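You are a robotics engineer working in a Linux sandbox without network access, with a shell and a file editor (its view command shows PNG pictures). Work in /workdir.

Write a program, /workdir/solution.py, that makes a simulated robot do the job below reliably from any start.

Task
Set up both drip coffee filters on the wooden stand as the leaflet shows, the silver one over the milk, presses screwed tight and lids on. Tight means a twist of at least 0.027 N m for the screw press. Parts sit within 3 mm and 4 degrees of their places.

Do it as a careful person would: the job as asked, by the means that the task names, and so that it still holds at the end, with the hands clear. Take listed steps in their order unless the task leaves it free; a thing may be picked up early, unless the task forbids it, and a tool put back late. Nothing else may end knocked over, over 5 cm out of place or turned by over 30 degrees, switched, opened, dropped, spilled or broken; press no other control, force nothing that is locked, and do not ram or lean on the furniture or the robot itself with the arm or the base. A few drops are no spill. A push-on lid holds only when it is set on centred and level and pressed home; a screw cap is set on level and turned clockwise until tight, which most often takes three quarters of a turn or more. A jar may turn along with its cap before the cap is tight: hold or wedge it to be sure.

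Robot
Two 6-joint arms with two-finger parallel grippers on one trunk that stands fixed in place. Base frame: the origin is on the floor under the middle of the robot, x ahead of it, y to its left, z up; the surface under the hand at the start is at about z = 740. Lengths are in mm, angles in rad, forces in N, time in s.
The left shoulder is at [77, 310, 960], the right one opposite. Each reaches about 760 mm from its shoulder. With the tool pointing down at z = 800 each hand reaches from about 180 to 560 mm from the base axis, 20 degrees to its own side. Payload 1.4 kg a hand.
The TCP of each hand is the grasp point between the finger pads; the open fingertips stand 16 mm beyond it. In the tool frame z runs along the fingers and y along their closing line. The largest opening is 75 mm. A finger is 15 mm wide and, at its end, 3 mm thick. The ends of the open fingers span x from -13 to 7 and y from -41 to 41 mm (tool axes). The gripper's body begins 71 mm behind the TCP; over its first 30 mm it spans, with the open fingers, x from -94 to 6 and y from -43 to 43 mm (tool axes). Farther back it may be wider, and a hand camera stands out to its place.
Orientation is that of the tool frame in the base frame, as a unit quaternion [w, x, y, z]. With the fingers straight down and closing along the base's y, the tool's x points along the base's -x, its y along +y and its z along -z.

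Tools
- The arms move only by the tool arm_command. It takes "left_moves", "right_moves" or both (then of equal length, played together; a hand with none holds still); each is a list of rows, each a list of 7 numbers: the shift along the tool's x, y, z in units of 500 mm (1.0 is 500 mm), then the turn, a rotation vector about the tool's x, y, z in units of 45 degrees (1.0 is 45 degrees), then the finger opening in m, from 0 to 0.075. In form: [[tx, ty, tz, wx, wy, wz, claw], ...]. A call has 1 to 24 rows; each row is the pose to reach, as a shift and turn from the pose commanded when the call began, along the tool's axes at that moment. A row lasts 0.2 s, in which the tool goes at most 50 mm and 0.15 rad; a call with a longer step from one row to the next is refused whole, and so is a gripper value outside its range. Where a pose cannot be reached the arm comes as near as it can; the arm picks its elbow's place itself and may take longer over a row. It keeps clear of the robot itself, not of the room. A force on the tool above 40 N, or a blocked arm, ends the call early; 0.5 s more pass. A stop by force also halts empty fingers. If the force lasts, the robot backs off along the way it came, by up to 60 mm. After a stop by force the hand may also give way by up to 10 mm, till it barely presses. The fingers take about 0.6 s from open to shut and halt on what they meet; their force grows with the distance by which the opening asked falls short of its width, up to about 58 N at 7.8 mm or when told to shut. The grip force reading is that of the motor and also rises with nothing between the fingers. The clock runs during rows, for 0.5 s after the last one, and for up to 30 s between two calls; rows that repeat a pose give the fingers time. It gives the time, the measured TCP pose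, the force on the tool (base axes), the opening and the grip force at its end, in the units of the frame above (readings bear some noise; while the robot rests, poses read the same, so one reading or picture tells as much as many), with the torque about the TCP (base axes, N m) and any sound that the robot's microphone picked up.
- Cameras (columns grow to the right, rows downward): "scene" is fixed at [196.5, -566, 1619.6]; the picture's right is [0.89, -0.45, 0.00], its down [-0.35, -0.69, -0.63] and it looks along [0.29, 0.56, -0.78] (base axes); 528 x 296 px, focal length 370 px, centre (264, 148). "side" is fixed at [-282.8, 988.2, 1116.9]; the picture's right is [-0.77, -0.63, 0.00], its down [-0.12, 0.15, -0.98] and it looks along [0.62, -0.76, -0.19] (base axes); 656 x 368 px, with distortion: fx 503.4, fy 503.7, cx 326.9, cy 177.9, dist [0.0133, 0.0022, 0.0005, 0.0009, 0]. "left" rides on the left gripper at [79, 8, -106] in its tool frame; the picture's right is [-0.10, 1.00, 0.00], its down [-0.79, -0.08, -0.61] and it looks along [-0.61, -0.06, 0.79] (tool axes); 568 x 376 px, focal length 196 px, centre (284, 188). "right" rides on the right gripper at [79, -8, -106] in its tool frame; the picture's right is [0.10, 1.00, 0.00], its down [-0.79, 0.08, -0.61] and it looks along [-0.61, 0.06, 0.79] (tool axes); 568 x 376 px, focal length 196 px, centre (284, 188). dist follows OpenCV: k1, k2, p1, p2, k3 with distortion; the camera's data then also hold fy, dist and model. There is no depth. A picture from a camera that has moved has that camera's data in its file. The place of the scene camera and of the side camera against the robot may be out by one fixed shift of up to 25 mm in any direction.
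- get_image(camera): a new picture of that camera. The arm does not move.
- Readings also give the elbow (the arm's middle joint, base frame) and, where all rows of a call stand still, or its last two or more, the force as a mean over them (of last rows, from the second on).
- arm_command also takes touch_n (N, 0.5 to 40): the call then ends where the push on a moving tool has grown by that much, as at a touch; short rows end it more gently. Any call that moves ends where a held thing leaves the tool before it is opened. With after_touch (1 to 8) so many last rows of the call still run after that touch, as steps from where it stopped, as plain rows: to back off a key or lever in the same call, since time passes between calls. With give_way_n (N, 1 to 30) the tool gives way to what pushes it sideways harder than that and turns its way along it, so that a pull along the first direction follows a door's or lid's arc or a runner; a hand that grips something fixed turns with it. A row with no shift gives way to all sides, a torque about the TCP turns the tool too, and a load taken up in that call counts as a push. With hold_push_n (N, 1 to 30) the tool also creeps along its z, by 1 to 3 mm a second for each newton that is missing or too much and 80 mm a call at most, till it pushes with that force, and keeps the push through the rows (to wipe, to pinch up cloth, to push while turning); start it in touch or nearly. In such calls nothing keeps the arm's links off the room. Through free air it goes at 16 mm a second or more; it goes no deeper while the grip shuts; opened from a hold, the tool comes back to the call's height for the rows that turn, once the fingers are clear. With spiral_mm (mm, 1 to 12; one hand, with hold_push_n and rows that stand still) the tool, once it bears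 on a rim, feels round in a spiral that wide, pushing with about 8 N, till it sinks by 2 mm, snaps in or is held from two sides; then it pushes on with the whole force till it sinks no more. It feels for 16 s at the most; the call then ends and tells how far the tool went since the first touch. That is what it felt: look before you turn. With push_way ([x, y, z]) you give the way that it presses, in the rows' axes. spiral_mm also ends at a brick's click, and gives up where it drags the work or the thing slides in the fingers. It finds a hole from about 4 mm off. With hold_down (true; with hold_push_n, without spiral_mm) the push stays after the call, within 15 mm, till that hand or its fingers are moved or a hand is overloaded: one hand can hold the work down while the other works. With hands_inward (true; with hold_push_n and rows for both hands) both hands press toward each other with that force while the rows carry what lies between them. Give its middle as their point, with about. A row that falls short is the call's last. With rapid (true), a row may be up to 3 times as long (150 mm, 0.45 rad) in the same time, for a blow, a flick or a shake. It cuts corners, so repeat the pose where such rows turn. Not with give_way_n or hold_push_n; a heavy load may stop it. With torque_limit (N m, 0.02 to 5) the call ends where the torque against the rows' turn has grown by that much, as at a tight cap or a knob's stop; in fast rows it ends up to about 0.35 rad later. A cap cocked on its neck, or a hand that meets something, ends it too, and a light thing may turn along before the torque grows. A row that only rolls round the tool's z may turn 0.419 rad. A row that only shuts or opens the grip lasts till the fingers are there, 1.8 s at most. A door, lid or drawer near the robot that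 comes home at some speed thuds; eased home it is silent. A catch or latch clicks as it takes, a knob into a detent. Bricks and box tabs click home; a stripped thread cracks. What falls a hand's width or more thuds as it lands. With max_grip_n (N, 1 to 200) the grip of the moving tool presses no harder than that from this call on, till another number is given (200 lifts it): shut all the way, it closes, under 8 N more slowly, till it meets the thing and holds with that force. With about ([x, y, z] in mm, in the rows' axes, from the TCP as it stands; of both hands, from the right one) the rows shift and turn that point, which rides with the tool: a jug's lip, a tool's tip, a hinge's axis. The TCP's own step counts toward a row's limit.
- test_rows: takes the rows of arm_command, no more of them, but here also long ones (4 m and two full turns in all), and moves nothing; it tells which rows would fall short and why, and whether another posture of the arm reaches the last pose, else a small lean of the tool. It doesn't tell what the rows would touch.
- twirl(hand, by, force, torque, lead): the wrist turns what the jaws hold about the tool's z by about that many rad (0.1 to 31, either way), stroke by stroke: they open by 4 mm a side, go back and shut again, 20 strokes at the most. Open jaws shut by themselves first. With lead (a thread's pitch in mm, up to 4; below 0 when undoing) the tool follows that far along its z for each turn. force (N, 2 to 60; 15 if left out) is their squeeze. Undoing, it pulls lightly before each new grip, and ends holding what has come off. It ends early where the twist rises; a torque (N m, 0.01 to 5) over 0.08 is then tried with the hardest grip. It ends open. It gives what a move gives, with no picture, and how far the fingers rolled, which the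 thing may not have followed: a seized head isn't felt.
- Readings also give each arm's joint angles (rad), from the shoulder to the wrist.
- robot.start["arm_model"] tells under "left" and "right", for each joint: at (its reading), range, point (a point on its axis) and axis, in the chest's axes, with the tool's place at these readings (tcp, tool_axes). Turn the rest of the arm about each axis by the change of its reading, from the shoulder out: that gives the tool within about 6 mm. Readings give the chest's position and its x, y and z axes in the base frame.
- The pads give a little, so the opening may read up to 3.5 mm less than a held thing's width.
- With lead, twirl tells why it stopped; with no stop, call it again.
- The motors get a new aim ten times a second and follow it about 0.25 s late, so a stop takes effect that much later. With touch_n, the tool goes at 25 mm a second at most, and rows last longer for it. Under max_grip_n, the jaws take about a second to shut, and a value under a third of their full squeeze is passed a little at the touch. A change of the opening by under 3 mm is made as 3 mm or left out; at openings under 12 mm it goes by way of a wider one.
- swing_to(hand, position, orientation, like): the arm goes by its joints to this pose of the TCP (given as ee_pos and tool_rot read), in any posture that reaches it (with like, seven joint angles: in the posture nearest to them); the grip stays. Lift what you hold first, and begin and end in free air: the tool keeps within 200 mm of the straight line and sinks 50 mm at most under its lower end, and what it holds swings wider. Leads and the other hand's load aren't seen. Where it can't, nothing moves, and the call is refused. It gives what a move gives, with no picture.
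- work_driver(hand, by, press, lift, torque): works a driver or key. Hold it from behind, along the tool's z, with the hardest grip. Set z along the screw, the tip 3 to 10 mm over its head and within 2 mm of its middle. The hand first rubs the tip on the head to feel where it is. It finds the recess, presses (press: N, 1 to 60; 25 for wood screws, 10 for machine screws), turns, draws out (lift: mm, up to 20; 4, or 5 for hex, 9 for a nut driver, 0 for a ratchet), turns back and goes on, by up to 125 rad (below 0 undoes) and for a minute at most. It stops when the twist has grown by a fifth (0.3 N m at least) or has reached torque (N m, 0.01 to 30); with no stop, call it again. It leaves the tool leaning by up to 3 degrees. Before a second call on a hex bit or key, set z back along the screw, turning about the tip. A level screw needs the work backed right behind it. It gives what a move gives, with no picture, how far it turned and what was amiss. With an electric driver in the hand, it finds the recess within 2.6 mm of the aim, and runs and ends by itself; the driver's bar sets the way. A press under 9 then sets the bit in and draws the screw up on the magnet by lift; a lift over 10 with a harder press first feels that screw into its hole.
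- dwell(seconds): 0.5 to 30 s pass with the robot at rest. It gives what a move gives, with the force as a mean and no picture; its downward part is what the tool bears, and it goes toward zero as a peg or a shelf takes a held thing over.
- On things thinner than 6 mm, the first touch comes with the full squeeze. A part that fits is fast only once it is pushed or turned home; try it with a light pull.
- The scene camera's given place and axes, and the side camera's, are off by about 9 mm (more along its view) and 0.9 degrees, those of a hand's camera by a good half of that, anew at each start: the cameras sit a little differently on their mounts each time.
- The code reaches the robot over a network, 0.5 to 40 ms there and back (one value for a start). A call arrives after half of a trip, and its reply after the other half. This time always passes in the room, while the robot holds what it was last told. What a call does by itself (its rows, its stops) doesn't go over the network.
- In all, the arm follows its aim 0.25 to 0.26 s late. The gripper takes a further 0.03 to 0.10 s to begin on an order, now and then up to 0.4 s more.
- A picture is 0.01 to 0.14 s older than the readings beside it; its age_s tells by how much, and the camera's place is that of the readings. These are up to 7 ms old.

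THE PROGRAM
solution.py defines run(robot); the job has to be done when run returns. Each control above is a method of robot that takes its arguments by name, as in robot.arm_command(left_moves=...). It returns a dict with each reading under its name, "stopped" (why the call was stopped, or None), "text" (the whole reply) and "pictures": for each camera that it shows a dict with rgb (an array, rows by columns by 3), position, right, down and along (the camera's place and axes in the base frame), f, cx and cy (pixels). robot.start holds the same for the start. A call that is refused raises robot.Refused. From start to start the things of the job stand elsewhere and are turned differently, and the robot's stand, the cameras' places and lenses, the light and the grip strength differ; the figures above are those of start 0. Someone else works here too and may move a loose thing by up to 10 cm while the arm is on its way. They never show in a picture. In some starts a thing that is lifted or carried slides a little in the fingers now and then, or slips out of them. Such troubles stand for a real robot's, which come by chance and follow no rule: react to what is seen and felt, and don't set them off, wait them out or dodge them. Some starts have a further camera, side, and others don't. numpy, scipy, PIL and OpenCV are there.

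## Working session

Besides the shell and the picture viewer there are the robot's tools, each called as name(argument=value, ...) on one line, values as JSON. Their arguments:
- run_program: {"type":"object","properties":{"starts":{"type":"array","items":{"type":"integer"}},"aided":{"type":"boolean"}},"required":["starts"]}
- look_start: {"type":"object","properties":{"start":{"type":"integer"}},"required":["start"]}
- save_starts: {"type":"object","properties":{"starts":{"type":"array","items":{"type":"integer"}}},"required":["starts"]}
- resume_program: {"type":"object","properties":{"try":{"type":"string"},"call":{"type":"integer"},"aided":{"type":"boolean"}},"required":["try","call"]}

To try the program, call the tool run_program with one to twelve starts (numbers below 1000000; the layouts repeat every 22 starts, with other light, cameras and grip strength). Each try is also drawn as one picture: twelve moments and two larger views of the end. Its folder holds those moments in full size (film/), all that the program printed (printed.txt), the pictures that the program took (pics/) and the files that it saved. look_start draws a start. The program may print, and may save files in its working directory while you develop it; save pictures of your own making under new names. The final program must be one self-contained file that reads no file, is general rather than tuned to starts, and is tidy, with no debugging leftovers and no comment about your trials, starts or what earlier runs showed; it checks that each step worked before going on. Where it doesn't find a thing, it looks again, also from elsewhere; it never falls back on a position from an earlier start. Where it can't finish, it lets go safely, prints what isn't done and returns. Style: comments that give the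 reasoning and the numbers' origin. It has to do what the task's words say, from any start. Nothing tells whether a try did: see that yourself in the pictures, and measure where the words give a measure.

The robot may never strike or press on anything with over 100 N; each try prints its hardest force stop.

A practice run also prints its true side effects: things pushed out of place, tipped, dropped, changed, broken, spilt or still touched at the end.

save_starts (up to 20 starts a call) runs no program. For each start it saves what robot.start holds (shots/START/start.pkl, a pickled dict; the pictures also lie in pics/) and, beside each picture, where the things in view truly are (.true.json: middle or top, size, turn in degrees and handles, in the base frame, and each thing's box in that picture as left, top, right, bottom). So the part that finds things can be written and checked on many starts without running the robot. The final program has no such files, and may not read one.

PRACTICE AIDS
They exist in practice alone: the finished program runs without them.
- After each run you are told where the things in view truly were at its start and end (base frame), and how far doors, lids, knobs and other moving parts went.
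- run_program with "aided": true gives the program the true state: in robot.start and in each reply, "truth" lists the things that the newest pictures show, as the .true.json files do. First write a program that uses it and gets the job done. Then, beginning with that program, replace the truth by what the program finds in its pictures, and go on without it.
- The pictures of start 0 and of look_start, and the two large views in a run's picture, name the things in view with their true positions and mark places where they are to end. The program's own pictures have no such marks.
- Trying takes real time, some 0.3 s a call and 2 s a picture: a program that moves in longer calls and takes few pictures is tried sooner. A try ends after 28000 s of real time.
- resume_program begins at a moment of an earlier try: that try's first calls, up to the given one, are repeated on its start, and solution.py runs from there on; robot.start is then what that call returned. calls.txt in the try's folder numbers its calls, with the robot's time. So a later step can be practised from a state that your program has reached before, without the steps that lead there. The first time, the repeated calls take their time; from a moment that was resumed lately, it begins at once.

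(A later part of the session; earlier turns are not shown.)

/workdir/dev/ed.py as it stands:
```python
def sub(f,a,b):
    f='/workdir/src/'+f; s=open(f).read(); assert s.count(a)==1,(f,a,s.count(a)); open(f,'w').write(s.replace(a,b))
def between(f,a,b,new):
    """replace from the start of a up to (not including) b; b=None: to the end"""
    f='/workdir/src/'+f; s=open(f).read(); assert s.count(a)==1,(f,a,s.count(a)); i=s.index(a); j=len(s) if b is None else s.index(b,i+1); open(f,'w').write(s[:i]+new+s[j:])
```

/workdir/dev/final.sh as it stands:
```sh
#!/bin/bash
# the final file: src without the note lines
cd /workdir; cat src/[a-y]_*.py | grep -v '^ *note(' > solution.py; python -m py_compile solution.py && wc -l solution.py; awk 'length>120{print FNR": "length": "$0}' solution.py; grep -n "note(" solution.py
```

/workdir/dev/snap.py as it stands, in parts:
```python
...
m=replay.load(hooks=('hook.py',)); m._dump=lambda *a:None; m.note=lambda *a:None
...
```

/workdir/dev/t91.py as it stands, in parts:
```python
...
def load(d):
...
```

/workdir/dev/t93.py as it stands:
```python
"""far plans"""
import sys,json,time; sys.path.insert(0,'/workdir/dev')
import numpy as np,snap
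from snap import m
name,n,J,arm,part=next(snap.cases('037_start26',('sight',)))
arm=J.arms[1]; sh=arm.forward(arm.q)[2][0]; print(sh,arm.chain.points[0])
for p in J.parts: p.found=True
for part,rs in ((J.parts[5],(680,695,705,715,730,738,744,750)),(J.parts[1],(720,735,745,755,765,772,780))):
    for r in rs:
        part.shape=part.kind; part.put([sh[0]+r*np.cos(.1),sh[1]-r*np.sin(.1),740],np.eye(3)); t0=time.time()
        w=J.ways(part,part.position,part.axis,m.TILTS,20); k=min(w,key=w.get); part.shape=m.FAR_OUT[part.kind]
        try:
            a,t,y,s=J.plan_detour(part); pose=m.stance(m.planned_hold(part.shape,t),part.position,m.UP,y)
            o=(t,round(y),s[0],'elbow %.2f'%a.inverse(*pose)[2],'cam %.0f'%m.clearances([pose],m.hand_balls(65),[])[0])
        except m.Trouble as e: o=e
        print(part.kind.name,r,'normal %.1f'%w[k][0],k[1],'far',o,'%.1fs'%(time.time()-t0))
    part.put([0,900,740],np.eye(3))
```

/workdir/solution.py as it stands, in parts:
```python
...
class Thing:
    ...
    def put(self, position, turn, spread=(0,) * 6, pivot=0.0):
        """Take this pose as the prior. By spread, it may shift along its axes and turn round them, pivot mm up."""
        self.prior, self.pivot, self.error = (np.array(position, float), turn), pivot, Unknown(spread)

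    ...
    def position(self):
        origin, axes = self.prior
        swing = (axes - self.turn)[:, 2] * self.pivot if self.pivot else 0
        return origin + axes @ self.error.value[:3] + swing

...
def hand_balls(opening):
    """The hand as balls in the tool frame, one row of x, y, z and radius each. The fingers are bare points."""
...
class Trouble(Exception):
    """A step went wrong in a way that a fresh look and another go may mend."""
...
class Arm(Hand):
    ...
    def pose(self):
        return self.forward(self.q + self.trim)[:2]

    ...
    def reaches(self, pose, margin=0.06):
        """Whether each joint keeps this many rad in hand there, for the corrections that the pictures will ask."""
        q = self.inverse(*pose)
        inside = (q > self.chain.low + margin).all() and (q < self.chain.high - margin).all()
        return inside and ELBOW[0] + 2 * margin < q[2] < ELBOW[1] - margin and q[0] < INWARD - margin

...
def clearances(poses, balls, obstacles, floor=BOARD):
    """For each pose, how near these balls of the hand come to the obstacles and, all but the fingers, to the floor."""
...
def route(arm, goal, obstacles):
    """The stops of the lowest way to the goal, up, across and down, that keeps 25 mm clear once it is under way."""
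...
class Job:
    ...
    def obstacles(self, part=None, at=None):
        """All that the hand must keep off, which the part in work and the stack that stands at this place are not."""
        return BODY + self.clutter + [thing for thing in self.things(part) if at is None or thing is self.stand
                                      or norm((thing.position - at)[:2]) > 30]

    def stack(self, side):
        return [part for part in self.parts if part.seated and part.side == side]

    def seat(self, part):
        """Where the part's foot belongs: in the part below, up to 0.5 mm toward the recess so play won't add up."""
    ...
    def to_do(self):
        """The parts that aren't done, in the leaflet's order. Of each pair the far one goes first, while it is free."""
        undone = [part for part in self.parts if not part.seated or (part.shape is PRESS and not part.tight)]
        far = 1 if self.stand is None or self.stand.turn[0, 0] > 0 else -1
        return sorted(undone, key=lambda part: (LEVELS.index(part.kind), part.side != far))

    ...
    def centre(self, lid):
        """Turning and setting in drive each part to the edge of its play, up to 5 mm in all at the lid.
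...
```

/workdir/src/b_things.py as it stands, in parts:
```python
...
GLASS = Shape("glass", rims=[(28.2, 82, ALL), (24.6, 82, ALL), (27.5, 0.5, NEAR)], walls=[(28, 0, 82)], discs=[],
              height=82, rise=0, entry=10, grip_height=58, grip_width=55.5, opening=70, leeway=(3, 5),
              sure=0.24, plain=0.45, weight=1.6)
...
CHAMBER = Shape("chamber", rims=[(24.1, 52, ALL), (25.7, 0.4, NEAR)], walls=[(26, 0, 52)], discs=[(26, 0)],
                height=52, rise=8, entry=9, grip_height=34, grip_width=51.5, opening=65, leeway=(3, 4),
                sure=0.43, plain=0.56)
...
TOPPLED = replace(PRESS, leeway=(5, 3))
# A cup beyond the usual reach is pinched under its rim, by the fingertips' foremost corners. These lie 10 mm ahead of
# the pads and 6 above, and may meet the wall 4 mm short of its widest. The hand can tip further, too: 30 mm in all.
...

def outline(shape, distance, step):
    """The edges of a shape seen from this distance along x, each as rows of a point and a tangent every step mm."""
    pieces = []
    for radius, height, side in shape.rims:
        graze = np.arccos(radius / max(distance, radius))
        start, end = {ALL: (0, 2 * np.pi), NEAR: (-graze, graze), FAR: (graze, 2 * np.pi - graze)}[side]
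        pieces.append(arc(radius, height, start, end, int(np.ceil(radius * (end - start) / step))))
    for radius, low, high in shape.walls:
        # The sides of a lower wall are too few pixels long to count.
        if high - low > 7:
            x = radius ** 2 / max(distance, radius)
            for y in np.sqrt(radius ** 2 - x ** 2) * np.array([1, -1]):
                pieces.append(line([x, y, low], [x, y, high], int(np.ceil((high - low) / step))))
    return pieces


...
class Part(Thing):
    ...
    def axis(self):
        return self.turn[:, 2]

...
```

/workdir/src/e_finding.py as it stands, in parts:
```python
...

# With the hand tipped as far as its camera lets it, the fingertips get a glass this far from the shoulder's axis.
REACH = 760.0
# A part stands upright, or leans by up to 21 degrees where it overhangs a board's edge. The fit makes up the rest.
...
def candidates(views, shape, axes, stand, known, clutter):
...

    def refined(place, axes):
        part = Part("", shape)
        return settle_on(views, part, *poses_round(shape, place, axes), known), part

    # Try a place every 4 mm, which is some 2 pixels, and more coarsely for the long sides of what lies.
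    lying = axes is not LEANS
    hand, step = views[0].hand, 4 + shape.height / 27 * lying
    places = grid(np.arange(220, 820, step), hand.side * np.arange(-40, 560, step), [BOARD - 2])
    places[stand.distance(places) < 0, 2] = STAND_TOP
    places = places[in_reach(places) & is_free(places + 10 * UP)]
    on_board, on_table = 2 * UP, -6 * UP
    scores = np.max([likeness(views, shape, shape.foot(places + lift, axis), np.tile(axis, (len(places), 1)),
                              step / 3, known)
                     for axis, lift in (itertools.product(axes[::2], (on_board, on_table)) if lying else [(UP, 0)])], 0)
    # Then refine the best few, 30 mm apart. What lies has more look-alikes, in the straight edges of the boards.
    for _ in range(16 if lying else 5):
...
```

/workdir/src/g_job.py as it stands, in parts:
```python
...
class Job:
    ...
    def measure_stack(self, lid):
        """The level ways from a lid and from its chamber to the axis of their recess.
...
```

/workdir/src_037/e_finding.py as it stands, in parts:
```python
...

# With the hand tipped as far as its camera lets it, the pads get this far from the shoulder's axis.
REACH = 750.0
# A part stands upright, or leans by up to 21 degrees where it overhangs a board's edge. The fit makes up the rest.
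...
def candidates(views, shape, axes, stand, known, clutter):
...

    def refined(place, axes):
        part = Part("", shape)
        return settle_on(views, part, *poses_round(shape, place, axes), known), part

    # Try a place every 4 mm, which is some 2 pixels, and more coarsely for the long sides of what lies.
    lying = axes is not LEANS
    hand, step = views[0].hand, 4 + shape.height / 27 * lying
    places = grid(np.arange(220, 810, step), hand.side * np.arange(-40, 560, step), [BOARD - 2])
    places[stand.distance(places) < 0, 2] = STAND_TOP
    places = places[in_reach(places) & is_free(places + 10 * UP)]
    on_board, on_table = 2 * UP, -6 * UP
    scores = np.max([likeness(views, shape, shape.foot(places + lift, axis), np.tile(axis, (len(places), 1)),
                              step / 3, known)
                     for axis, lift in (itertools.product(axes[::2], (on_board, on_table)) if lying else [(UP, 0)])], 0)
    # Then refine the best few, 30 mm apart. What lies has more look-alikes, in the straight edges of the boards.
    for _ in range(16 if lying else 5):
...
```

run_program(starts=[0,2,5,7,9,13], aided=true)

```text
start 0: the program ran to its end; ended at 193 s after 119 calls; force stops 0; side effects: none; picture: runs/038_start0/film.png
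truly, at the start (base frame, mm): wooden coffee stand middle [475.0, -27.0, 750.0], turned 171.0 degrees; glass of condensed milk middle [628.0, 272.0, 789.0], turned -165.0 degrees; silver filter saucer middle [542.0, -183.0, 756.0], turned 147.0 degrees; silver filter chamber middle [620.0, 400.0, 774.0], turned 61.0 degrees; silver filter lid middle [460.0, 390.0, 760.0], turned -117.0 degrees; empty coffee tumbler middle [649.0, -217.0, 789.0], turned -23.0 degrees; red filter saucer middle [490.0, 215.0, 756.0], turned -79.0 degrees; red filter chamber middle [571.0, -356.0, 774.0], turned 41.0 degrees; red filter lid middle [475.0, -347.0, 760.0], turned -55.0 degrees; screw press middle [666.0, 190.0, 764.0], turned -105.0 degrees; screw press middle [668.0, -314.0, 764.0], turned -29.0 degrees; coffee glass board middle [552.0, 293.0, 744.0], turned -79.0 degrees; blue washing trug middle [585.0, -567.0, 782.0], turned 180.0 degrees; yellow t-shirt middle [594.0, -570.0, 777.0], its own corners (two of the hem, then the upper outer ends) [[590.0, -491.0, 746.0], [598.0, -563.0, 746.0], [496.0, -619.0, 746.0], [671.0, -516.0, 746.0]], the middle of its top edge [571.0, -654.0, 750.0], 21% lying open; drip filter board middle [572.0, -312.0, 744.0], turned -90.0 degrees
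truly, at the end (base frame, mm): wooden coffee stand middle [475.0, -27.0, 750.0], turned 171.0 degrees; glass of condensed milk middle [628.0, 272.0, 789.0], turned -165.0 degrees; silver filter saucer middle [529.0, -173.0, 754.0], turned 149.0 degrees; silver filter chamber middle [620.0, 400.0, 774.0], turned 61.0 degrees; silver filter lid middle [460.0, 390.0, 760.0], turned -117.0 degrees; empty coffee tumbler middle [599.0, -419.0, 776.0], turned -86.0 degrees; red filter saucer middle [490.0, 215.0, 756.0], turned -79.0 degrees; red filter chamber middle [394.0, -238.0, 766.0], turned 17.0 degrees; red filter lid middle [475.0, -347.0, 760.0], turned -55.0 degrees; screw press middle [666.0, 190.0, 764.0], turned -105.0 degrees; screw press middle [668.0, -314.0, 764.0], turned -29.0 degrees; coffee glass board middle [552.0, 293.0, 744.0], turned -79.0 degrees; blue washing trug middle [585.0, -567.0, 782.0], turned 180.0 degrees; yellow t-shirt middle [594.0, -570.0, 777.0], its own corners (two of the hem, then the upper outer ends) [[590.0, -491.0, 746.0], [598.0, -563.0, 746.0], [496.0, -619.0, 746.0], [671.0, -516.0, 746.0]], the middle of its top edge [571.0, -654.0, 750.0], 21% lying open; drip filter board middle [572.0, -312.0, 744.0], turned -90.0 degrees
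out red filter's chamber held as it is, the red filter's chamber can't be set down there
out red filter's glass the right arm was stopped: stopped in row 7 (right hand): the held thing left the tool; the commanded pose is now the measured one

start 2: the program ran to its end; ended at 309 s after 180 calls; force stops 0; side effects: none; picture: runs/038_start2/film.png
truly, at the start (base frame, mm): wooden coffee stand middle [549.0, -19.0, 750.0], turned -176.0 degrees; glass of condensed milk middle [647.0, 200.0, 789.0], turned -143.0 degrees; silver filter saucer middle [532.0, -172.0, 754.0], turned -101.0 degrees; silver filter chamber middle [642.0, 442.0, 771.0], turned 109.0 degrees; silver filter lid middle [520.0, 438.0, 759.0], turned 155.0 degrees; empty coffee tumbler middle [628.0, -211.0, 789.0], turned 164.0 degrees; red filter saucer middle [461.0, 299.0, 756.0], turned 58.0 degrees; red filter chamber middle [638.0, -407.0, 774.0], turned -180.0 degrees; red filter lid middle [501.0, -363.0, 760.0], turned 164.0 degrees; screw press middle [488.0, 199.0, 764.0], turned -9.0 degrees; screw press middle [572.0, -312.0, 764.0], turned -90.0 degrees; blue washing trug middle [585.0, -567.0, 782.0], turned 180.0 degrees; yellow t-shirt middle [594.0, -570.0, 777.0], its own corners (two of the hem, then the upper outer ends) [[590.0, -491.0, 746.0], [598.0, -563.0, 746.0], [496.0, -619.0, 746.0], [671.0, -516.0, 746.0]], the middle of its top edge [571.0, -654.0, 750.0], 21% lying open; coffee glass board middle [579.0, 299.0, 744.0], turned -91.0 degrees; drip filter board middle [572.0, -312.0, 744.0], turned -90.0 degrees
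truly, at the end (base frame, mm): wooden coffee stand middle [549.0, -19.0, 750.0], turned -176.0 degrees; glass of condensed milk middle [647.0, 200.0, 789.0], turned -143.0 degrees; silver filter saucer middle [532.0, -172.0, 754.0], turned -101.0 degrees; silver filter chamber middle [642.0, 442.0, 771.0], turned 109.0 degrees; silver filter lid middle [520.0, 438.0, 759.0], turned 155.0 degrees; empty coffee tumbler middle [835.0, -220.0, 781.0], turned 139.0 degrees; red filter saucer middle [461.0, 299.0, 756.0], turned 58.0 degrees; red filter chamber middle [366.0, 6.0, 766.0], turned -91.0 degrees; red filter lid middle [501.0, -363.0, 760.0], turned 164.0 degrees; screw press middle [488.0, 199.0, 764.0], turned -9.0 degrees; screw press middle [572.0, -312.0, 764.0], turned -90.0 degrees; blue washing trug middle [585.0, -567.0, 782.0], turned 180.0 degrees; yellow t-shirt middle [594.0, -570.0, 777.0], its own corners (two of the hem, then the upper outer ends) [[590.0, -491.0, 746.0], [598.0, -563.0, 746.0], [496.0, -619.0, 746.0], [671.0, -516.0, 746.0]], the middle of its top edge [571.0, -654.0, 750.0], 21% lying open; drip filter board middle [572.0, -312.0, 744.0], turned -90.0 degrees; coffee glass board middle [579.0, 299.0, 744.0], turned -91.0 degrees
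out red filter's chamber held as it is, the red filter's chamber can't be set down there
out red filter's glass 747 ([814.0, -222.0, 781.0], 0, 748)
back red filter's glass the red filter's glass isn't between the pads

start 5: the program ran to its end; ended at 192 s after 119 calls; force stops 0; side effects: none; picture: runs/038_start5/film.png
truly, at the start (base frame, mm): wooden coffee stand middle [462.0, -34.0, 750.0], turned 81.0 degrees; glass of condensed milk middle [575.0, 159.0, 789.0], turned -89.0 degrees; silver filter saucer middle [507.0, -247.0, 756.0], turned -112.0 degrees; silver filter chamber middle [458.0, 359.0, 774.0], turned -105.0 degrees; silver filter lid middle [548.0, 389.0, 760.0], turned -18.0 degrees; empty coffee tumbler middle [685.0, -258.0, 789.0], turned 84.0 degrees; red filter saucer middle [445.0, 237.0, 756.0], turned -163.0 degrees; red filter chamber middle [571.0, -364.0, 774.0], turned -164.0 degrees; red filter lid middle [487.0, -412.0, 760.0], turned -92.0 degrees; screw press middle [636.0, 225.0, 764.0], turned 166.0 degrees; screw press middle [676.0, -355.0, 764.0], turned -96.0 degrees; coffee glass board middle [541.0, 270.0, 744.0], turned -97.0 degrees; blue washing trug middle [585.0, -617.0, 782.0], turned 180.0 degrees; yellow t-shirt middle [594.0, -620.0, 777.0], its own corners (two of the hem, then the upper outer ends) [[590.0, -541.0, 746.0], [598.0, -613.0, 746.0], [496.0, -669.0, 746.0], [671.0, -566.0, 746.0]], the middle of its top edge [571.0, -704.0, 750.0], 21% lying open; drip filter board middle [565.0, -345.0, 744.0], turned -92.0 degrees
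truly, at the end (base frame, mm): wooden coffee stand middle [462.0, -34.0, 750.0], turned 81.0 degrees; glass of condensed milk middle [575.0, 159.0, 789.0], turned -89.0 degrees; silver filter saucer middle [507.0, -247.0, 756.0], turned -112.0 degrees; silver filter chamber middle [458.0, 359.0, 774.0], turned -105.0 degrees; silver filter lid middle [548.0, 389.0, 760.0], turned -18.0 degrees; empty coffee tumbler middle [685.0, -258.0, 789.0], turned 82.0 degrees; red filter saucer middle [445.0, 237.0, 756.0], turned -163.0 degrees; red filter chamber middle [343.0, 4.0, 766.0], turned -113.0 degrees; red filter lid middle [487.0, -412.0, 760.0], turned -92.0 degrees; screw press middle [636.0, 225.0, 764.0], turned 166.0 degrees; screw press middle [676.0, -355.0, 764.0], turned -96.0 degrees; drip filter board middle [565.0, -345.0, 744.0], turned -92.0 degrees; coffee glass board middle [541.0, 270.0, 744.0], turned -97.0 degrees; blue washing trug middle [585.0, -617.0, 782.0], turned 180.0 degrees; yellow t-shirt middle [594.0, -620.0, 777.0], its own corners (two of the hem, then the upper outer ends) [[590.0, -541.0, 746.0], [598.0, -613.0, 746.0], [496.0, -669.0, 746.0], [671.0, -566.0, 746.0]], the middle of its top edge [571.0, -704.0, 750.0], 21% lying open
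out red filter's chamber held as it is, the red filter's chamber can't be set down there
out red filter's glass the red filter's glass isn't between the pads

start 7: the program ran to its end; ended at 806 s after 432 calls; force stops 0; side effects: none; picture: runs/038_start7/film.png
truly, at the start (base frame, mm): wooden coffee stand middle [462.0, 29.0, 750.0], turned 15.0 degrees; glass of condensed milk middle [653.0, 175.0, 789.0], turned -87.0 degrees; silver filter saucer middle [509.0, -185.0, 756.0], turned 128.0 degrees; silver filter chamber middle [554.0, 179.0, 774.0], turned -179.0 degrees; silver filter lid middle [530.0, 346.0, 760.0], turned 24.0 degrees; empty coffee tumbler middle [622.0, -223.0, 789.0], turned -173.0 degrees; red filter saucer middle [457.0, 221.0, 756.0], turned 67.0 degrees; red filter chamber middle [653.0, -335.0, 774.0], turned -60.0 degrees; red filter lid middle [513.0, -401.0, 760.0], turned 84.0 degrees; screw press middle [440.0, 410.0, 763.0], turned 47.0 degrees; screw press middle [504.0, -310.0, 764.0], turned -48.0 degrees; coffee glass board middle [560.0, 272.0, 744.0], turned -90.0 degrees; blue washing trug middle [585.0, -567.0, 782.0], turned 180.0 degrees; yellow t-shirt middle [594.0, -570.0, 777.0], its own corners (two of the hem, then the upper outer ends) [[590.0, -491.0, 746.0], [598.0, -563.0, 746.0], [496.0, -619.0, 746.0], [671.0, -516.0, 746.0]], the middle of its top edge [571.0, -654.0, 750.0], 21% lying open; drip filter board middle [572.0, -312.0, 744.0], turned -90.0 degrees
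truly, at the end (base frame, mm): wooden coffee stand middle [462.0, 29.0, 750.0], turned 15.0 degrees; glass of condensed milk middle [653.0, 175.0, 789.0], turned -87.0 degrees; silver filter saucer middle [509.0, -185.0, 756.0], turned 128.0 degrees; silver filter chamber middle [554.0, 179.0, 774.0], turned -179.0 degrees; silver filter lid middle [530.0, 346.0, 760.0], turned 24.0 degrees; empty coffee tumbler middle [819.0, -228.0, 781.0], turned -176.0 degrees; red filter saucer middle [457.0, 221.0, 756.0], turned 67.0 degrees; red filter chamber middle [400.0, -119.0, 766.0], turned -9.0 degrees; red filter lid middle [513.0, -401.0, 760.0], turned 84.0 degrees; screw press middle [440.0, 410.0, 763.0], turned 47.0 degrees; screw press middle [504.0, -310.0, 764.0], turned -48.0 degrees; blue washing trug middle [585.0, -567.0, 782.0], turned 180.0 degrees; yellow t-shirt middle [594.0, -570.0, 777.0], its own corners (two of the hem, then the upper outer ends) [[590.0, -491.0, 746.0], [598.0, -563.0, 746.0], [496.0, -619.0, 746.0], [671.0, -516.0, 746.0]], the middle of its top edge [571.0, -654.0, 750.0], 21% lying open; drip filter board middle [572.0, -312.0, 744.0], turned -90.0 degrees; coffee glass board middle [560.0, 272.0, 744.0], turned -90.0 degrees
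out red filter's chamber held as it is, the red filter's chamber can't be set down there
out red filter's glass 755 ([819.0, -228.0, 781.0], 0, 758)
back red filter's glass the red filter's glass wasn't found
back red filter's glass the red filter's glass wasn't found

start 9: the program ran to its end; ended at 351 s after 189 calls; force stops 0; side effects: none; picture: runs/038_start9/film.png
truly, at the start (base frame, mm): wooden coffee stand middle [488.0, 7.0, 750.0], turned 168.0 degrees; glass of condensed milk middle [651.0, 180.0, 789.0], turned 138.0 degrees; silver filter saucer middle [468.0, -173.0, 756.0], turned 50.0 degrees; silver filter chamber middle [665.0, 295.0, 774.0], turned 165.0 degrees; silver filter lid middle [500.0, 358.0, 760.0], turned -57.0 degrees; empty coffee tumbler middle [558.0, -366.0, 789.0], turned -112.0 degrees; red filter saucer middle [478.0, 224.0, 756.0], turned -48.0 degrees; red filter chamber middle [676.0, -361.0, 774.0], turned 132.0 degrees; red filter lid middle [452.0, -327.0, 760.0], turned 87.0 degrees; screw press middle [615.0, 389.0, 764.0], turned -154.0 degrees; screw press middle [582.0, -281.0, 764.0], turned 180.0 degrees; yellow t-shirt middle [594.0, -570.0, 777.0], its own corners (two of the hem, then the upper outer ends) [[590.0, -491.0, 746.0], [598.0, -563.0, 746.0], [496.0, -619.0, 746.0], [671.0, -516.0, 746.0]], the middle of its top edge [571.0, -654.0, 750.0], 21% lying open; blue washing trug middle [585.0, -567.0, 782.0], turned 180.0 degrees; coffee glass board middle [569.0, 277.0, 744.0], turned -87.0 degrees; drip filter board middle [560.0, -282.0, 744.0], turned -89.0 degrees
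truly, at the end (base frame, mm): wooden coffee stand middle [488.0, 7.0, 750.0], turned 168.0 degrees; glass of condensed milk middle [651.0, 180.0, 789.0], turned 138.0 degrees; silver filter saucer middle [468.0, -173.0, 756.0], turned 50.0 degrees; silver filter chamber middle [665.0, 295.0, 774.0], turned 165.0 degrees; silver filter lid middle [500.0, 358.0, 760.0], turned -57.0 degrees; empty coffee tumbler middle [815.0, -213.0, 781.0], turned -97.0 degrees; red filter saucer middle [478.0, 224.0, 756.0], turned -48.0 degrees; red filter chamber middle [331.0, 88.0, 766.0], turned -121.0 degrees; red filter lid middle [452.0, -327.0, 760.0], turned 87.0 degrees; screw press middle [615.0, 389.0, 764.0], turned -154.0 degrees; screw press middle [582.0, -281.0, 764.0], turned 180.0 degrees; blue washing trug middle [585.0, -567.0, 782.0], turned 180.0 degrees; yellow t-shirt middle [594.0, -570.0, 777.0], its own corners (two of the hem, then the upper outer ends) [[590.0, -491.0, 746.0], [598.0, -563.0, 746.0], [496.0, -619.0, 746.0], [671.0, -516.0, 746.0]], the middle of its top edge [571.0, -654.0, 750.0], 21% lying open; drip filter board middle [560.0, -282.0, 744.0], turned -89.0 degrees; coffee glass board middle [569.0, 277.0, 744.0], turned -87.0 degrees
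out red filter's chamber 727 ([788.0, -362.0, 766.0], 0, 725)
out red filter's glass 751 ([815.0, -213.0, 781.0], 0, 754)
back red filter's chamber 0 ([331.0, 88.0, 766.0], 0, 465)

start 13: the program ran to its end; ended at 163 s after 100 calls; force stops 0; side effects: none; picture: runs/038_start13/film.png
truly, at the start (base frame, mm): wooden coffee stand middle [531.0, 34.0, 750.0], turned 59.0 degrees; glass of condensed milk middle [641.0, 297.0, 789.0], turned -82.0 degrees; silver filter saucer middle [480.0, -178.0, 756.0], turned -117.0 degrees; silver filter chamber middle [489.0, 378.0, 774.0], turned -60.0 degrees; silver filter lid middle [510.0, 482.0, 760.0], turned 130.0 degrees; empty coffee tumbler middle [650.0, -162.0, 789.0], turned 159.0 degrees; red filter saucer middle [486.0, 252.0, 756.0], turned 45.0 degrees; red filter chamber middle [664.0, -329.0, 774.0], turned 146.0 degrees; red filter lid middle [482.0, -334.0, 760.0], turned 10.0 degrees; screw press middle [601.0, 367.0, 764.0], turned -99.0 degrees; screw press middle [577.0, -302.0, 764.0], turned -44.0 degrees; coffee glass board middle [556.0, 360.0, 744.0], turned -82.0 degrees; blue washing trug middle [585.0, -517.0, 782.0], turned 180.0 degrees; yellow t-shirt middle [594.0, -520.0, 777.0], its own corners (two of the hem, then the upper outer ends) [[590.0, -441.0, 746.0], [598.0, -513.0, 746.0], [496.0, -569.0, 746.0], [671.0, -466.0, 746.0]], the middle of its top edge [571.0, -604.0, 750.0], 21% lying open; drip filter board middle [572.0, -262.0, 744.0], turned -90.0 degrees
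truly, at the end (base frame, mm): wooden coffee stand middle [531.0, 34.0, 750.0], turned 59.0 degrees; glass of condensed milk middle [641.0, 297.0, 789.0], turned -82.0 degrees; silver filter saucer middle [480.0, -178.0, 756.0], turned -117.0 degrees; silver filter chamber middle [489.0, 378.0, 774.0], turned -60.0 degrees; silver filter lid middle [510.0, 482.0, 760.0], turned 130.0 degrees; empty coffee tumbler middle [661.0, -146.0, 789.0], turned 135.0 degrees; red filter saucer middle [486.0, 252.0, 756.0], turned 45.0 degrees; red filter chamber middle [664.0, -329.0, 774.0], turned 146.0 degrees; red filter lid middle [482.0, -334.0, 760.0], turned 10.0 degrees; screw press middle [601.0, 367.0, 764.0], turned -99.0 degrees; screw press middle [577.0, -302.0, 764.0], turned -44.0 degrees; coffee glass board middle [556.0, 360.0, 744.0], turned -82.0 degrees; blue washing trug middle [585.0, -517.0, 782.0], turned 180.0 degrees; yellow t-shirt middle [594.0, -520.0, 777.0], its own corners (two of the hem, then the upper outer ends) [[590.0, -441.0, 746.0], [598.0, -513.0, 746.0], [496.0, -569.0, 746.0], [671.0, -466.0, 746.0]], the middle of its top edge [571.0, -604.0, 750.0], 21% lying open; drip filter board middle [572.0, -262.0, 744.0], turned -90.0 degrees
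out red filter's chamber no way out
out red filter's glass the right arm was stopped: stopped in row 1 (right hand): the held thing left the tool; the commanded pose is now the measured one
```

```bash
cd /workdir && cp solution_034.py solution.py && for s in 0 2 5 13 9; do echo "== $s"; grep -v " route \| pool \| spot \| stand " runs/038_start$s/log.txt | grep -v surveyed | cut -c1-150 | sed 's/ trim .*//' | head -34; done
```

```text
== 0
44 60s OUT red filter's chamber 735.8306079566719 59 (3.870208293232072, -6.332582392884696) (26.857358102544303, -5.8952839805603245)
46 88s sight a0.84 [ 5.3 -1.7  0.6] t0/0
48 90s sight a0.84 [ 5.4 -2.   0.7] t0/0
50 92s sight a0.83 [ 5.7 -2.2  0.8] t0/0
50 92s grasp miss [-2.   2.  -0.5]
52 95s width 49.8 17.1
54 97s hold a0.89 pad(ahead,side,h) [-16.3   0.   41.4] tilt 58.6 -0.0 [ 7.9 -2.4  2.9] t1/0
57 103s hold a0.86 pad(ahead,side,h) [-16.3  -0.2  42.4] tilt 56.4 0.1 [ 4.8 -3.5 -0.2] t0/1
61 110s OUT red filter's glass 748.2005472196437 68 (6.2798323341002895, 8.162986902534895) (17.420917770253077, 5.655942964993299)
63 115s sight a0.67 [1.8 0.1 1. ] t0/0
65 117s sight a0.59 [ 1.7 -0.1  1.2] t0/0
67 119s sight a0.58 [ 1.4 -0.4  1.4] t0/0
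67 119s grasp miss [ 0.8  0.6 -0.7]
69 122s width 53.4 17.6
71 124s hold a0.61 pad(ahead,side,h) [-13.2  -0.   71.2] tilt 67.3 0.0 [ 3.2 -1.3  5.6] t1/0
== 2
44 59s OUT red filter's chamber 725.6012699810153 57 (4.498847385379077, -41.13898965763443) (18.191087271160004, -5.764361464635997)
46 86s sight a0.86 [ 2.  -3.1  0.6] t0/0
48 88s sight a0.78 [ 1.8 -3.1  0.5] t0/0
50 90s sight a0.81 [ 1.7 -2.8  0.6] t0/0
50 90s grasp miss [ 0.1 -1.4 -1.2]
52 92s width 48.5 21.4
54 94s hold a0.88 pad(ahead,side,h) [-13.1   0.2  40.7] tilt 56.6 -0.3 [ 0.6 -1.6  2.8] t1/0
58 104s hold a0.95 pad(ahead,side,h) [-11.5   0.5  42.3] tilt 55.5 -0.3 [-0.7 -3.   0.7] t0/1
62 110s OUT red filter's glass 746.9531036518474 68 (6.2928526716720885, 8.59547833430122) (16.8126406985143, 5.616303255212353)
64 116s sight a0.76 [ 1.4 -2.   0.3] t1/0
66 118s sight a0.66 [ 0.2 -2.3  0.5] t1/0
68 120s sight a0.66 [-0.  -2.4  0.4] t0/0
68 120s grasp miss [-0.1 -1.1 -0.3]
70 122s width 51.4 19.8
72 124s hold a0.69 pad(ahead,side,h) [-14.4  -0.4  71.6] tilt 67.4 0.3 [-0.  -3.4  2. ] t0/1
74 128s hold a0.66 pad(ahead,side,h) [-14.   -0.2  70.8] tilt 66.7 -0.1 [-0.3 -2.   2.5] t0/0
124 198s detour red filter's glass 17.6 right 68
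126 233s sight a0.75 [ 2.8 -0.6  1.7] t0/0
128 235s sight a0.60 [ 2.  -0.9  1.8] t0/0
130 237s sight a0.65 [ 0.9 -1.1  2. ] t0/0
130 237s grasp miss [ 2.2 -1.1  1.2]
132 242s width 0.0 4.9
132 242s SETBACK the red filter's glass isn't between the pads
== 5
45 60s OUT red filter's chamber 731.2316117581598 58 (3.6134032492480297, -7.279600196098102) (23.289489879456852, -5.680883488493284)
47 88s sight a0.92 [-0.9 -2.3  0.6] t0/0
49 90s sight a0.91 [-1.3 -2.5  0.9] t0/0
51 92s sight a0.91 [-1.2 -2.7  0.9] t0/0
51 92s grasp miss [-1.   1.7  0.2]
53 95s width 48.6 18.3
55 96s hold a0.94 pad(ahead,side,h) [-15.2  -0.4  42.1] tilt 57.8 0.5 [-0.5 -4.3  2.3] t2/0
59 105s hold a0.93 pad(ahead,side,h) [-14.9  -0.1  42.3] tilt 55.7 0.5 [0.9 1.6 1.1] t0/2
63 112s OUT red filter's glass 748.8667800180825 68 (6.9440925210673585, 23.446473571817258) (17.571659408315714, 5.844745356387558)
65 118s sight a0.82 [ 1.  -2.6  0.3] t0/0
67 120s sight a0.75 [-0.5 -2.9  1. ] t0/0
69 122s sight a0.75 [-1.  -3.   1.2] t0/0
69 122s grasp miss [-0.1 -0.9  0.5]
71 125s width 50.8 17.3
== 13
44 58s OUT red filter's chamber 736.5973583218537 45 (inf, -166.54472399190442) (inf, -162.47779682005103)
44 58s OUT red filter's glass 748.2457254435591 68 (6.948967438579835, 33.12223433579601) (17.43976937505809, 5.542387088076821)
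46 89s sight a0.75 [-0.5 -1.2  1.1] t0/0
48 91s sight a0.65 [-1.  -1.7  1.3] t0/0
50 92s sight a0.66 [-1.1 -1.9  1.6] t0/0
50 92s grasp miss [-0.  -0.5 -0.9]
== 9
46 61s OUT red filter's chamber 726.5873391314226 57 (9.121715548381356, -56.7011609252213) (20.83294557872497, -15.75888235998655)
48 91s sight a0.87 [-0.5 -3.8  0.9] t0/0
50 93s sight a0.76 [-1.  -4.1  1.4] t0/0
52 94s sight a0.87 [-1.  -4.5  1.7] t0/0
52 94s grasp miss [-0.5  0.5  1.7]
54 97s width 50.7 21.1
56 99s hold a0.89 pad(ahead,side,h) [-14.7   0.1  43.7] tilt 56.8 -0.2 [-0.  -7.3  5.5] t1/1
59 105s hold a0.87 pad(ahead,side,h) [-14.    0.1  44.7] tilt 55.5 -0.2 [ 5.5 -5.   5.9] t0/2
64 112s OUT red filter's glass 751.0426240512439 68 (6.288592199867947, -8.643833622674194) (18.480609476618632, 5.610999251059069)
66 117s sight a0.73 [-2.6 -2.   1. ] t0/0
68 119s sight a0.60 [-3.1 -2.1  1.3] t0/0
70 121s sight a0.62 [-3.4 -2.   1.5] t0/0
70 121s grasp miss [-0.5 -0.9  0.8]
72 123s width 53.7 19.3
74 125s hold a0.61 pad(ahead,side,h) [-14.4  -0.2  72.8] tilt 67.7 0.2 [-1.5 -2.3  4.1] t0/0
76 130s hold a0.58 pad(ahead,side,h) [-14.1  -0.1  73.4] tilt 67.7 0.3 [ 1.5 -4.   7.1] t1/1
126 200s detour red filter's chamber 19.5 right 59
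128 234s sight a0.83 [ 0.5 -3.2  0.5] t0/0
130 236s sight a0.83 [-0.4 -3.3  1.4] t0/0
132 238s sight a0.82 [-0.2 -3.5  1.7] t0/0
132 238s grasp miss [-0.6  1.2 -0.1]
134 240s width 48.6 20.5
136 242s hold a0.93 pad(ahead,side,h) [-14.8  -0.1  41.8] tilt 58.9 0.2 [-1.  -5.1  8.8] t3/0
139 251s hold a0.91 pad(ahead,side,h) [-14.4   0.5  38.8] tilt 55.1 1.0 [-0.1  2.4  1.9] t0/3
```

```bash
cd /workdir && python3 - <<'E'
import sys; sys.path.insert(0,'dev')
from ed import sub,between
between('b_things.py','# A cup beyond the usual reach','\n\ndef outline','''# A cup beyond the usual reach is pinched under its rim, by the fingertips' foremost corners, about 6 mm ahead of the
# pads. Met over 10 mm short of its widest it would squirt away; the low chamber needs half of that, the glass none.
FAR_OUT = {cup: replace(cup, grip_height=cup.height - 10, short=short, grip_width=cup.grip_width - 1, leeway=(2.5, 3))
           for cup, short in ((GLASS, 6), (CHAMBER, 11.5))}
''')
sub('e_finding.py','REACH = 760.0','REACH = 750.0')
sub('e_finding.py','np.arange(220, 820, step)','np.arange(220, 810, step)')
sub('e_finding.py',"the fingertips get a glass this far from the shoulder's axis.","the pads get this far from the shoulder's axis.")
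E
python3 dev/t93.py | cut -c1-120; diff src/e_finding.py src_034/e_finding.py; dev/final.sh; dev/build.sh dev/hook.py dev/e2.py
```

```text
[  48.6 -302.2  915.6] [  59.9 -300.   918.9]
chamber 680 normal 11.3 55 far (56, -6, array([390., -40., 740.]), 'elbow 1.12', 'cam 16') 1.4s
chamber 695 normal 15.9 55 far (56, -6, array([390., -40., 740.]), 'elbow 0.98', 'cam 16') 1.3s
chamber 705 normal 20.1 55 far (56, -6, array([390., -40., 740.]), 'elbow 0.86', 'cam 16') 1.2s
chamber 715 normal inf 10 far (57, -6, array([390., -40., 740.]), 'elbow 0.76', 'cam 13') 1.2s
chamber 730 normal inf 10 far (58, -6, array([390., -40., 740.]), 'elbow 0.53', 'cam 11') 1.1s
chamber 738 normal inf 10 far (60, -6, array([390.,   0., 740.]), 'elbow 0.46', 'cam 6') 1.0s
chamber 744 normal inf 10 far no hand can take the red filter's chamber where it is 0.5s
chamber 750 normal inf 10 far no hand can take the red filter's chamber where it is 0.5s
glass 720 normal 18.4 60 far (68, -6, array([390.,  40., 740.]), 'elbow 1.00', 'cam 15') 1.0s
glass 735 normal 25.8 65 far (68, -6, array([390.,  40., 740.]), 'elbow 0.83', 'cam 15') 1.0s
glass 745 normal inf 10 far (68, -6, array([390.,  40., 740.]), 'elbow 0.67', 'cam 15') 0.9s
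glass 755 normal inf 10 far (69, -6, array([390.,  40., 740.]), 'elbow 0.50', 'cam 12') 0.9s
glass 765 normal inf 10 far no hand can take the red filter's glass where it is 0.4s
glass 772 normal inf 10 far no hand can take the red filter's glass where it is 0.4s
glass 780 normal inf 10 far no hand can take the red filter's glass where it is 0.4s
2050 solution.py
2170 solution.py
```

```bash
cd /workdir && cat > dev/t94.py <<'E'
"""smoke test of measure_stack, centre, to_do"""
import sys; sys.path.insert(0,'/workdir/dev')
import numpy as np,t91
from snap import m
for s in (24,38):
    J,V,TR=t91.load('037_start%d'%s)
    for p in J.parts[6:8]: p.seated=p.tight=True; p.put(J.seat(p),np.eye(3))
    print([p.name for p in J.to_do()])
    for lid in J.parts[8:]:
        def travel(arm,pose,op=None):
            stops=m.route(arm,pose,J.obstacles()); print('  go',arm.name,pose[0].round(),len(stops),arm.reaches(pose,margin=.15),m.clearances([pose],m.hand_balls(75),J.obstacles()).round())
        J.travel=travel
        for a in J.arms: a.look=lambda a=a:V[a.name,lid.side,20,-25,40][0]
        print(lid.side,-J.measure_stack(lid)[:,:2],'true',TR[lid.side][[3,2]],[p.position[2] for p in J.stack(lid.side)])
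        J.slide=lambda lid,way:(_ for _ in ()).throw(m.Trouble('slide %s'%way))
        try: J.centre(lid)
        except m.Trouble as e: print(e)
    print([p.name for p in J.to_do()])
E
python3 dev/t94.py; dev/final.sh; python3 -m pyflakes solution.py 2>/dev/null; cp -r src src_039; cp solution.py solution_039.py; free -m
```

```text
["silver filter's lid", "red filter's lid"]
  go right [545. -93. 947.] 1 True [48.]
  go left [527. 103. 947.] 1 True [77.]
1 [[0.1 1.3]
 [0.2 0.4]] true [[-0.9  1.8]
 [-0.9  0.8]] [751.0000076858291, 827.0000077478055, 835.0000076978622, 856.0000077462389, 881.0000077505631]
  go left [527. 100. 947.] 1 True [75.]
  go right [547. -96. 947.] 1 True [50.]
the silver filter's lid isn't where it was
  go left [462.  33. 947.] 1 True [57.]
  go right [458. -74. 947.] 1 True [57.]
2050 solution.py
               total        used        free      shared  buff/cache   available
Mem:            3984         452        3200          13         600        3532
Swap:              0           0           0
Traceback (most recent call last):
  File "/workdir/dev/t94.py", line 14, in <module>
    print(lid.side,-J.measure_stack(lid)[:,:2],'true',TR[lid.side][[3,2]],[p.position[2] for p in J.stack(lid.side)])
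                    ~~~~~~~~~~~~~~~^^^^^
  File "<string>", line 2162, in _measure
  File "<string>", line 1884, in measure_stack
  File "<string>", line 1614, in sight_stack
sol.Lost: the red filter's lid isn't where it was
```

```bash
cd /workdir && sed -i 's/            stops=m.route(arm,pose/            arm.trim=np.zeros(6); stops=m.route(arm,pose/' dev/t94.py && python3 dev/t94.py | grep -v "  go" ; cmp solution.py solution_039.py
```

```text
["silver filter's lid", "red filter's lid"]
1 [[0.1 1.3]
 [0.2 0.4]] true [[-0.9  1.8]
 [-0.9  0.8]] [751.0000076861712, 827.0000077448095, 835.000007697981, 856.0000077462389, 881.0000077508193]
slide [-0.3 -2.  -0. ]
-1 [[2.2 1.1]
 [1.7 1. ]] true [[1.9 1.2]
 [0.9 1.2]] [750.9999902414665, 826.9999902406611, 834.9999902687106, 855.9999902628061, 880.9999902615295]
slide [-2.9 -1.5 -0. ]
["silver filter's lid", "red filter's lid"]
lost (264, 'left', -1, 8, -25, 20, 240)
lost (305, 'right', -1, 8, -45, 20, 260)
["silver filter's lid", "red filter's lid"]
1 [[ 2.4 -2.2]
 [ 1.5 -1.4]] true [[ 2.  -2.5]
 [ 1.  -1.5]] [750.9999990281492, 826.999999055609, 834.9999990682843, 855.9999990652486, 880.9999990620059]
slide [-3.1  2.6 -0. ]
-1 [[5.2 2.1]
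 [5.1 1.9]] true [[4.  1.5]
 [3.  1.5]] [750.9999962653253, 826.9999963890335, 834.9999964056592, 855.9999964059808, 880.9999964071939]
slide [-5.9 -2.3 -0. ]
["silver filter's lid", "red filter's lid"]
```

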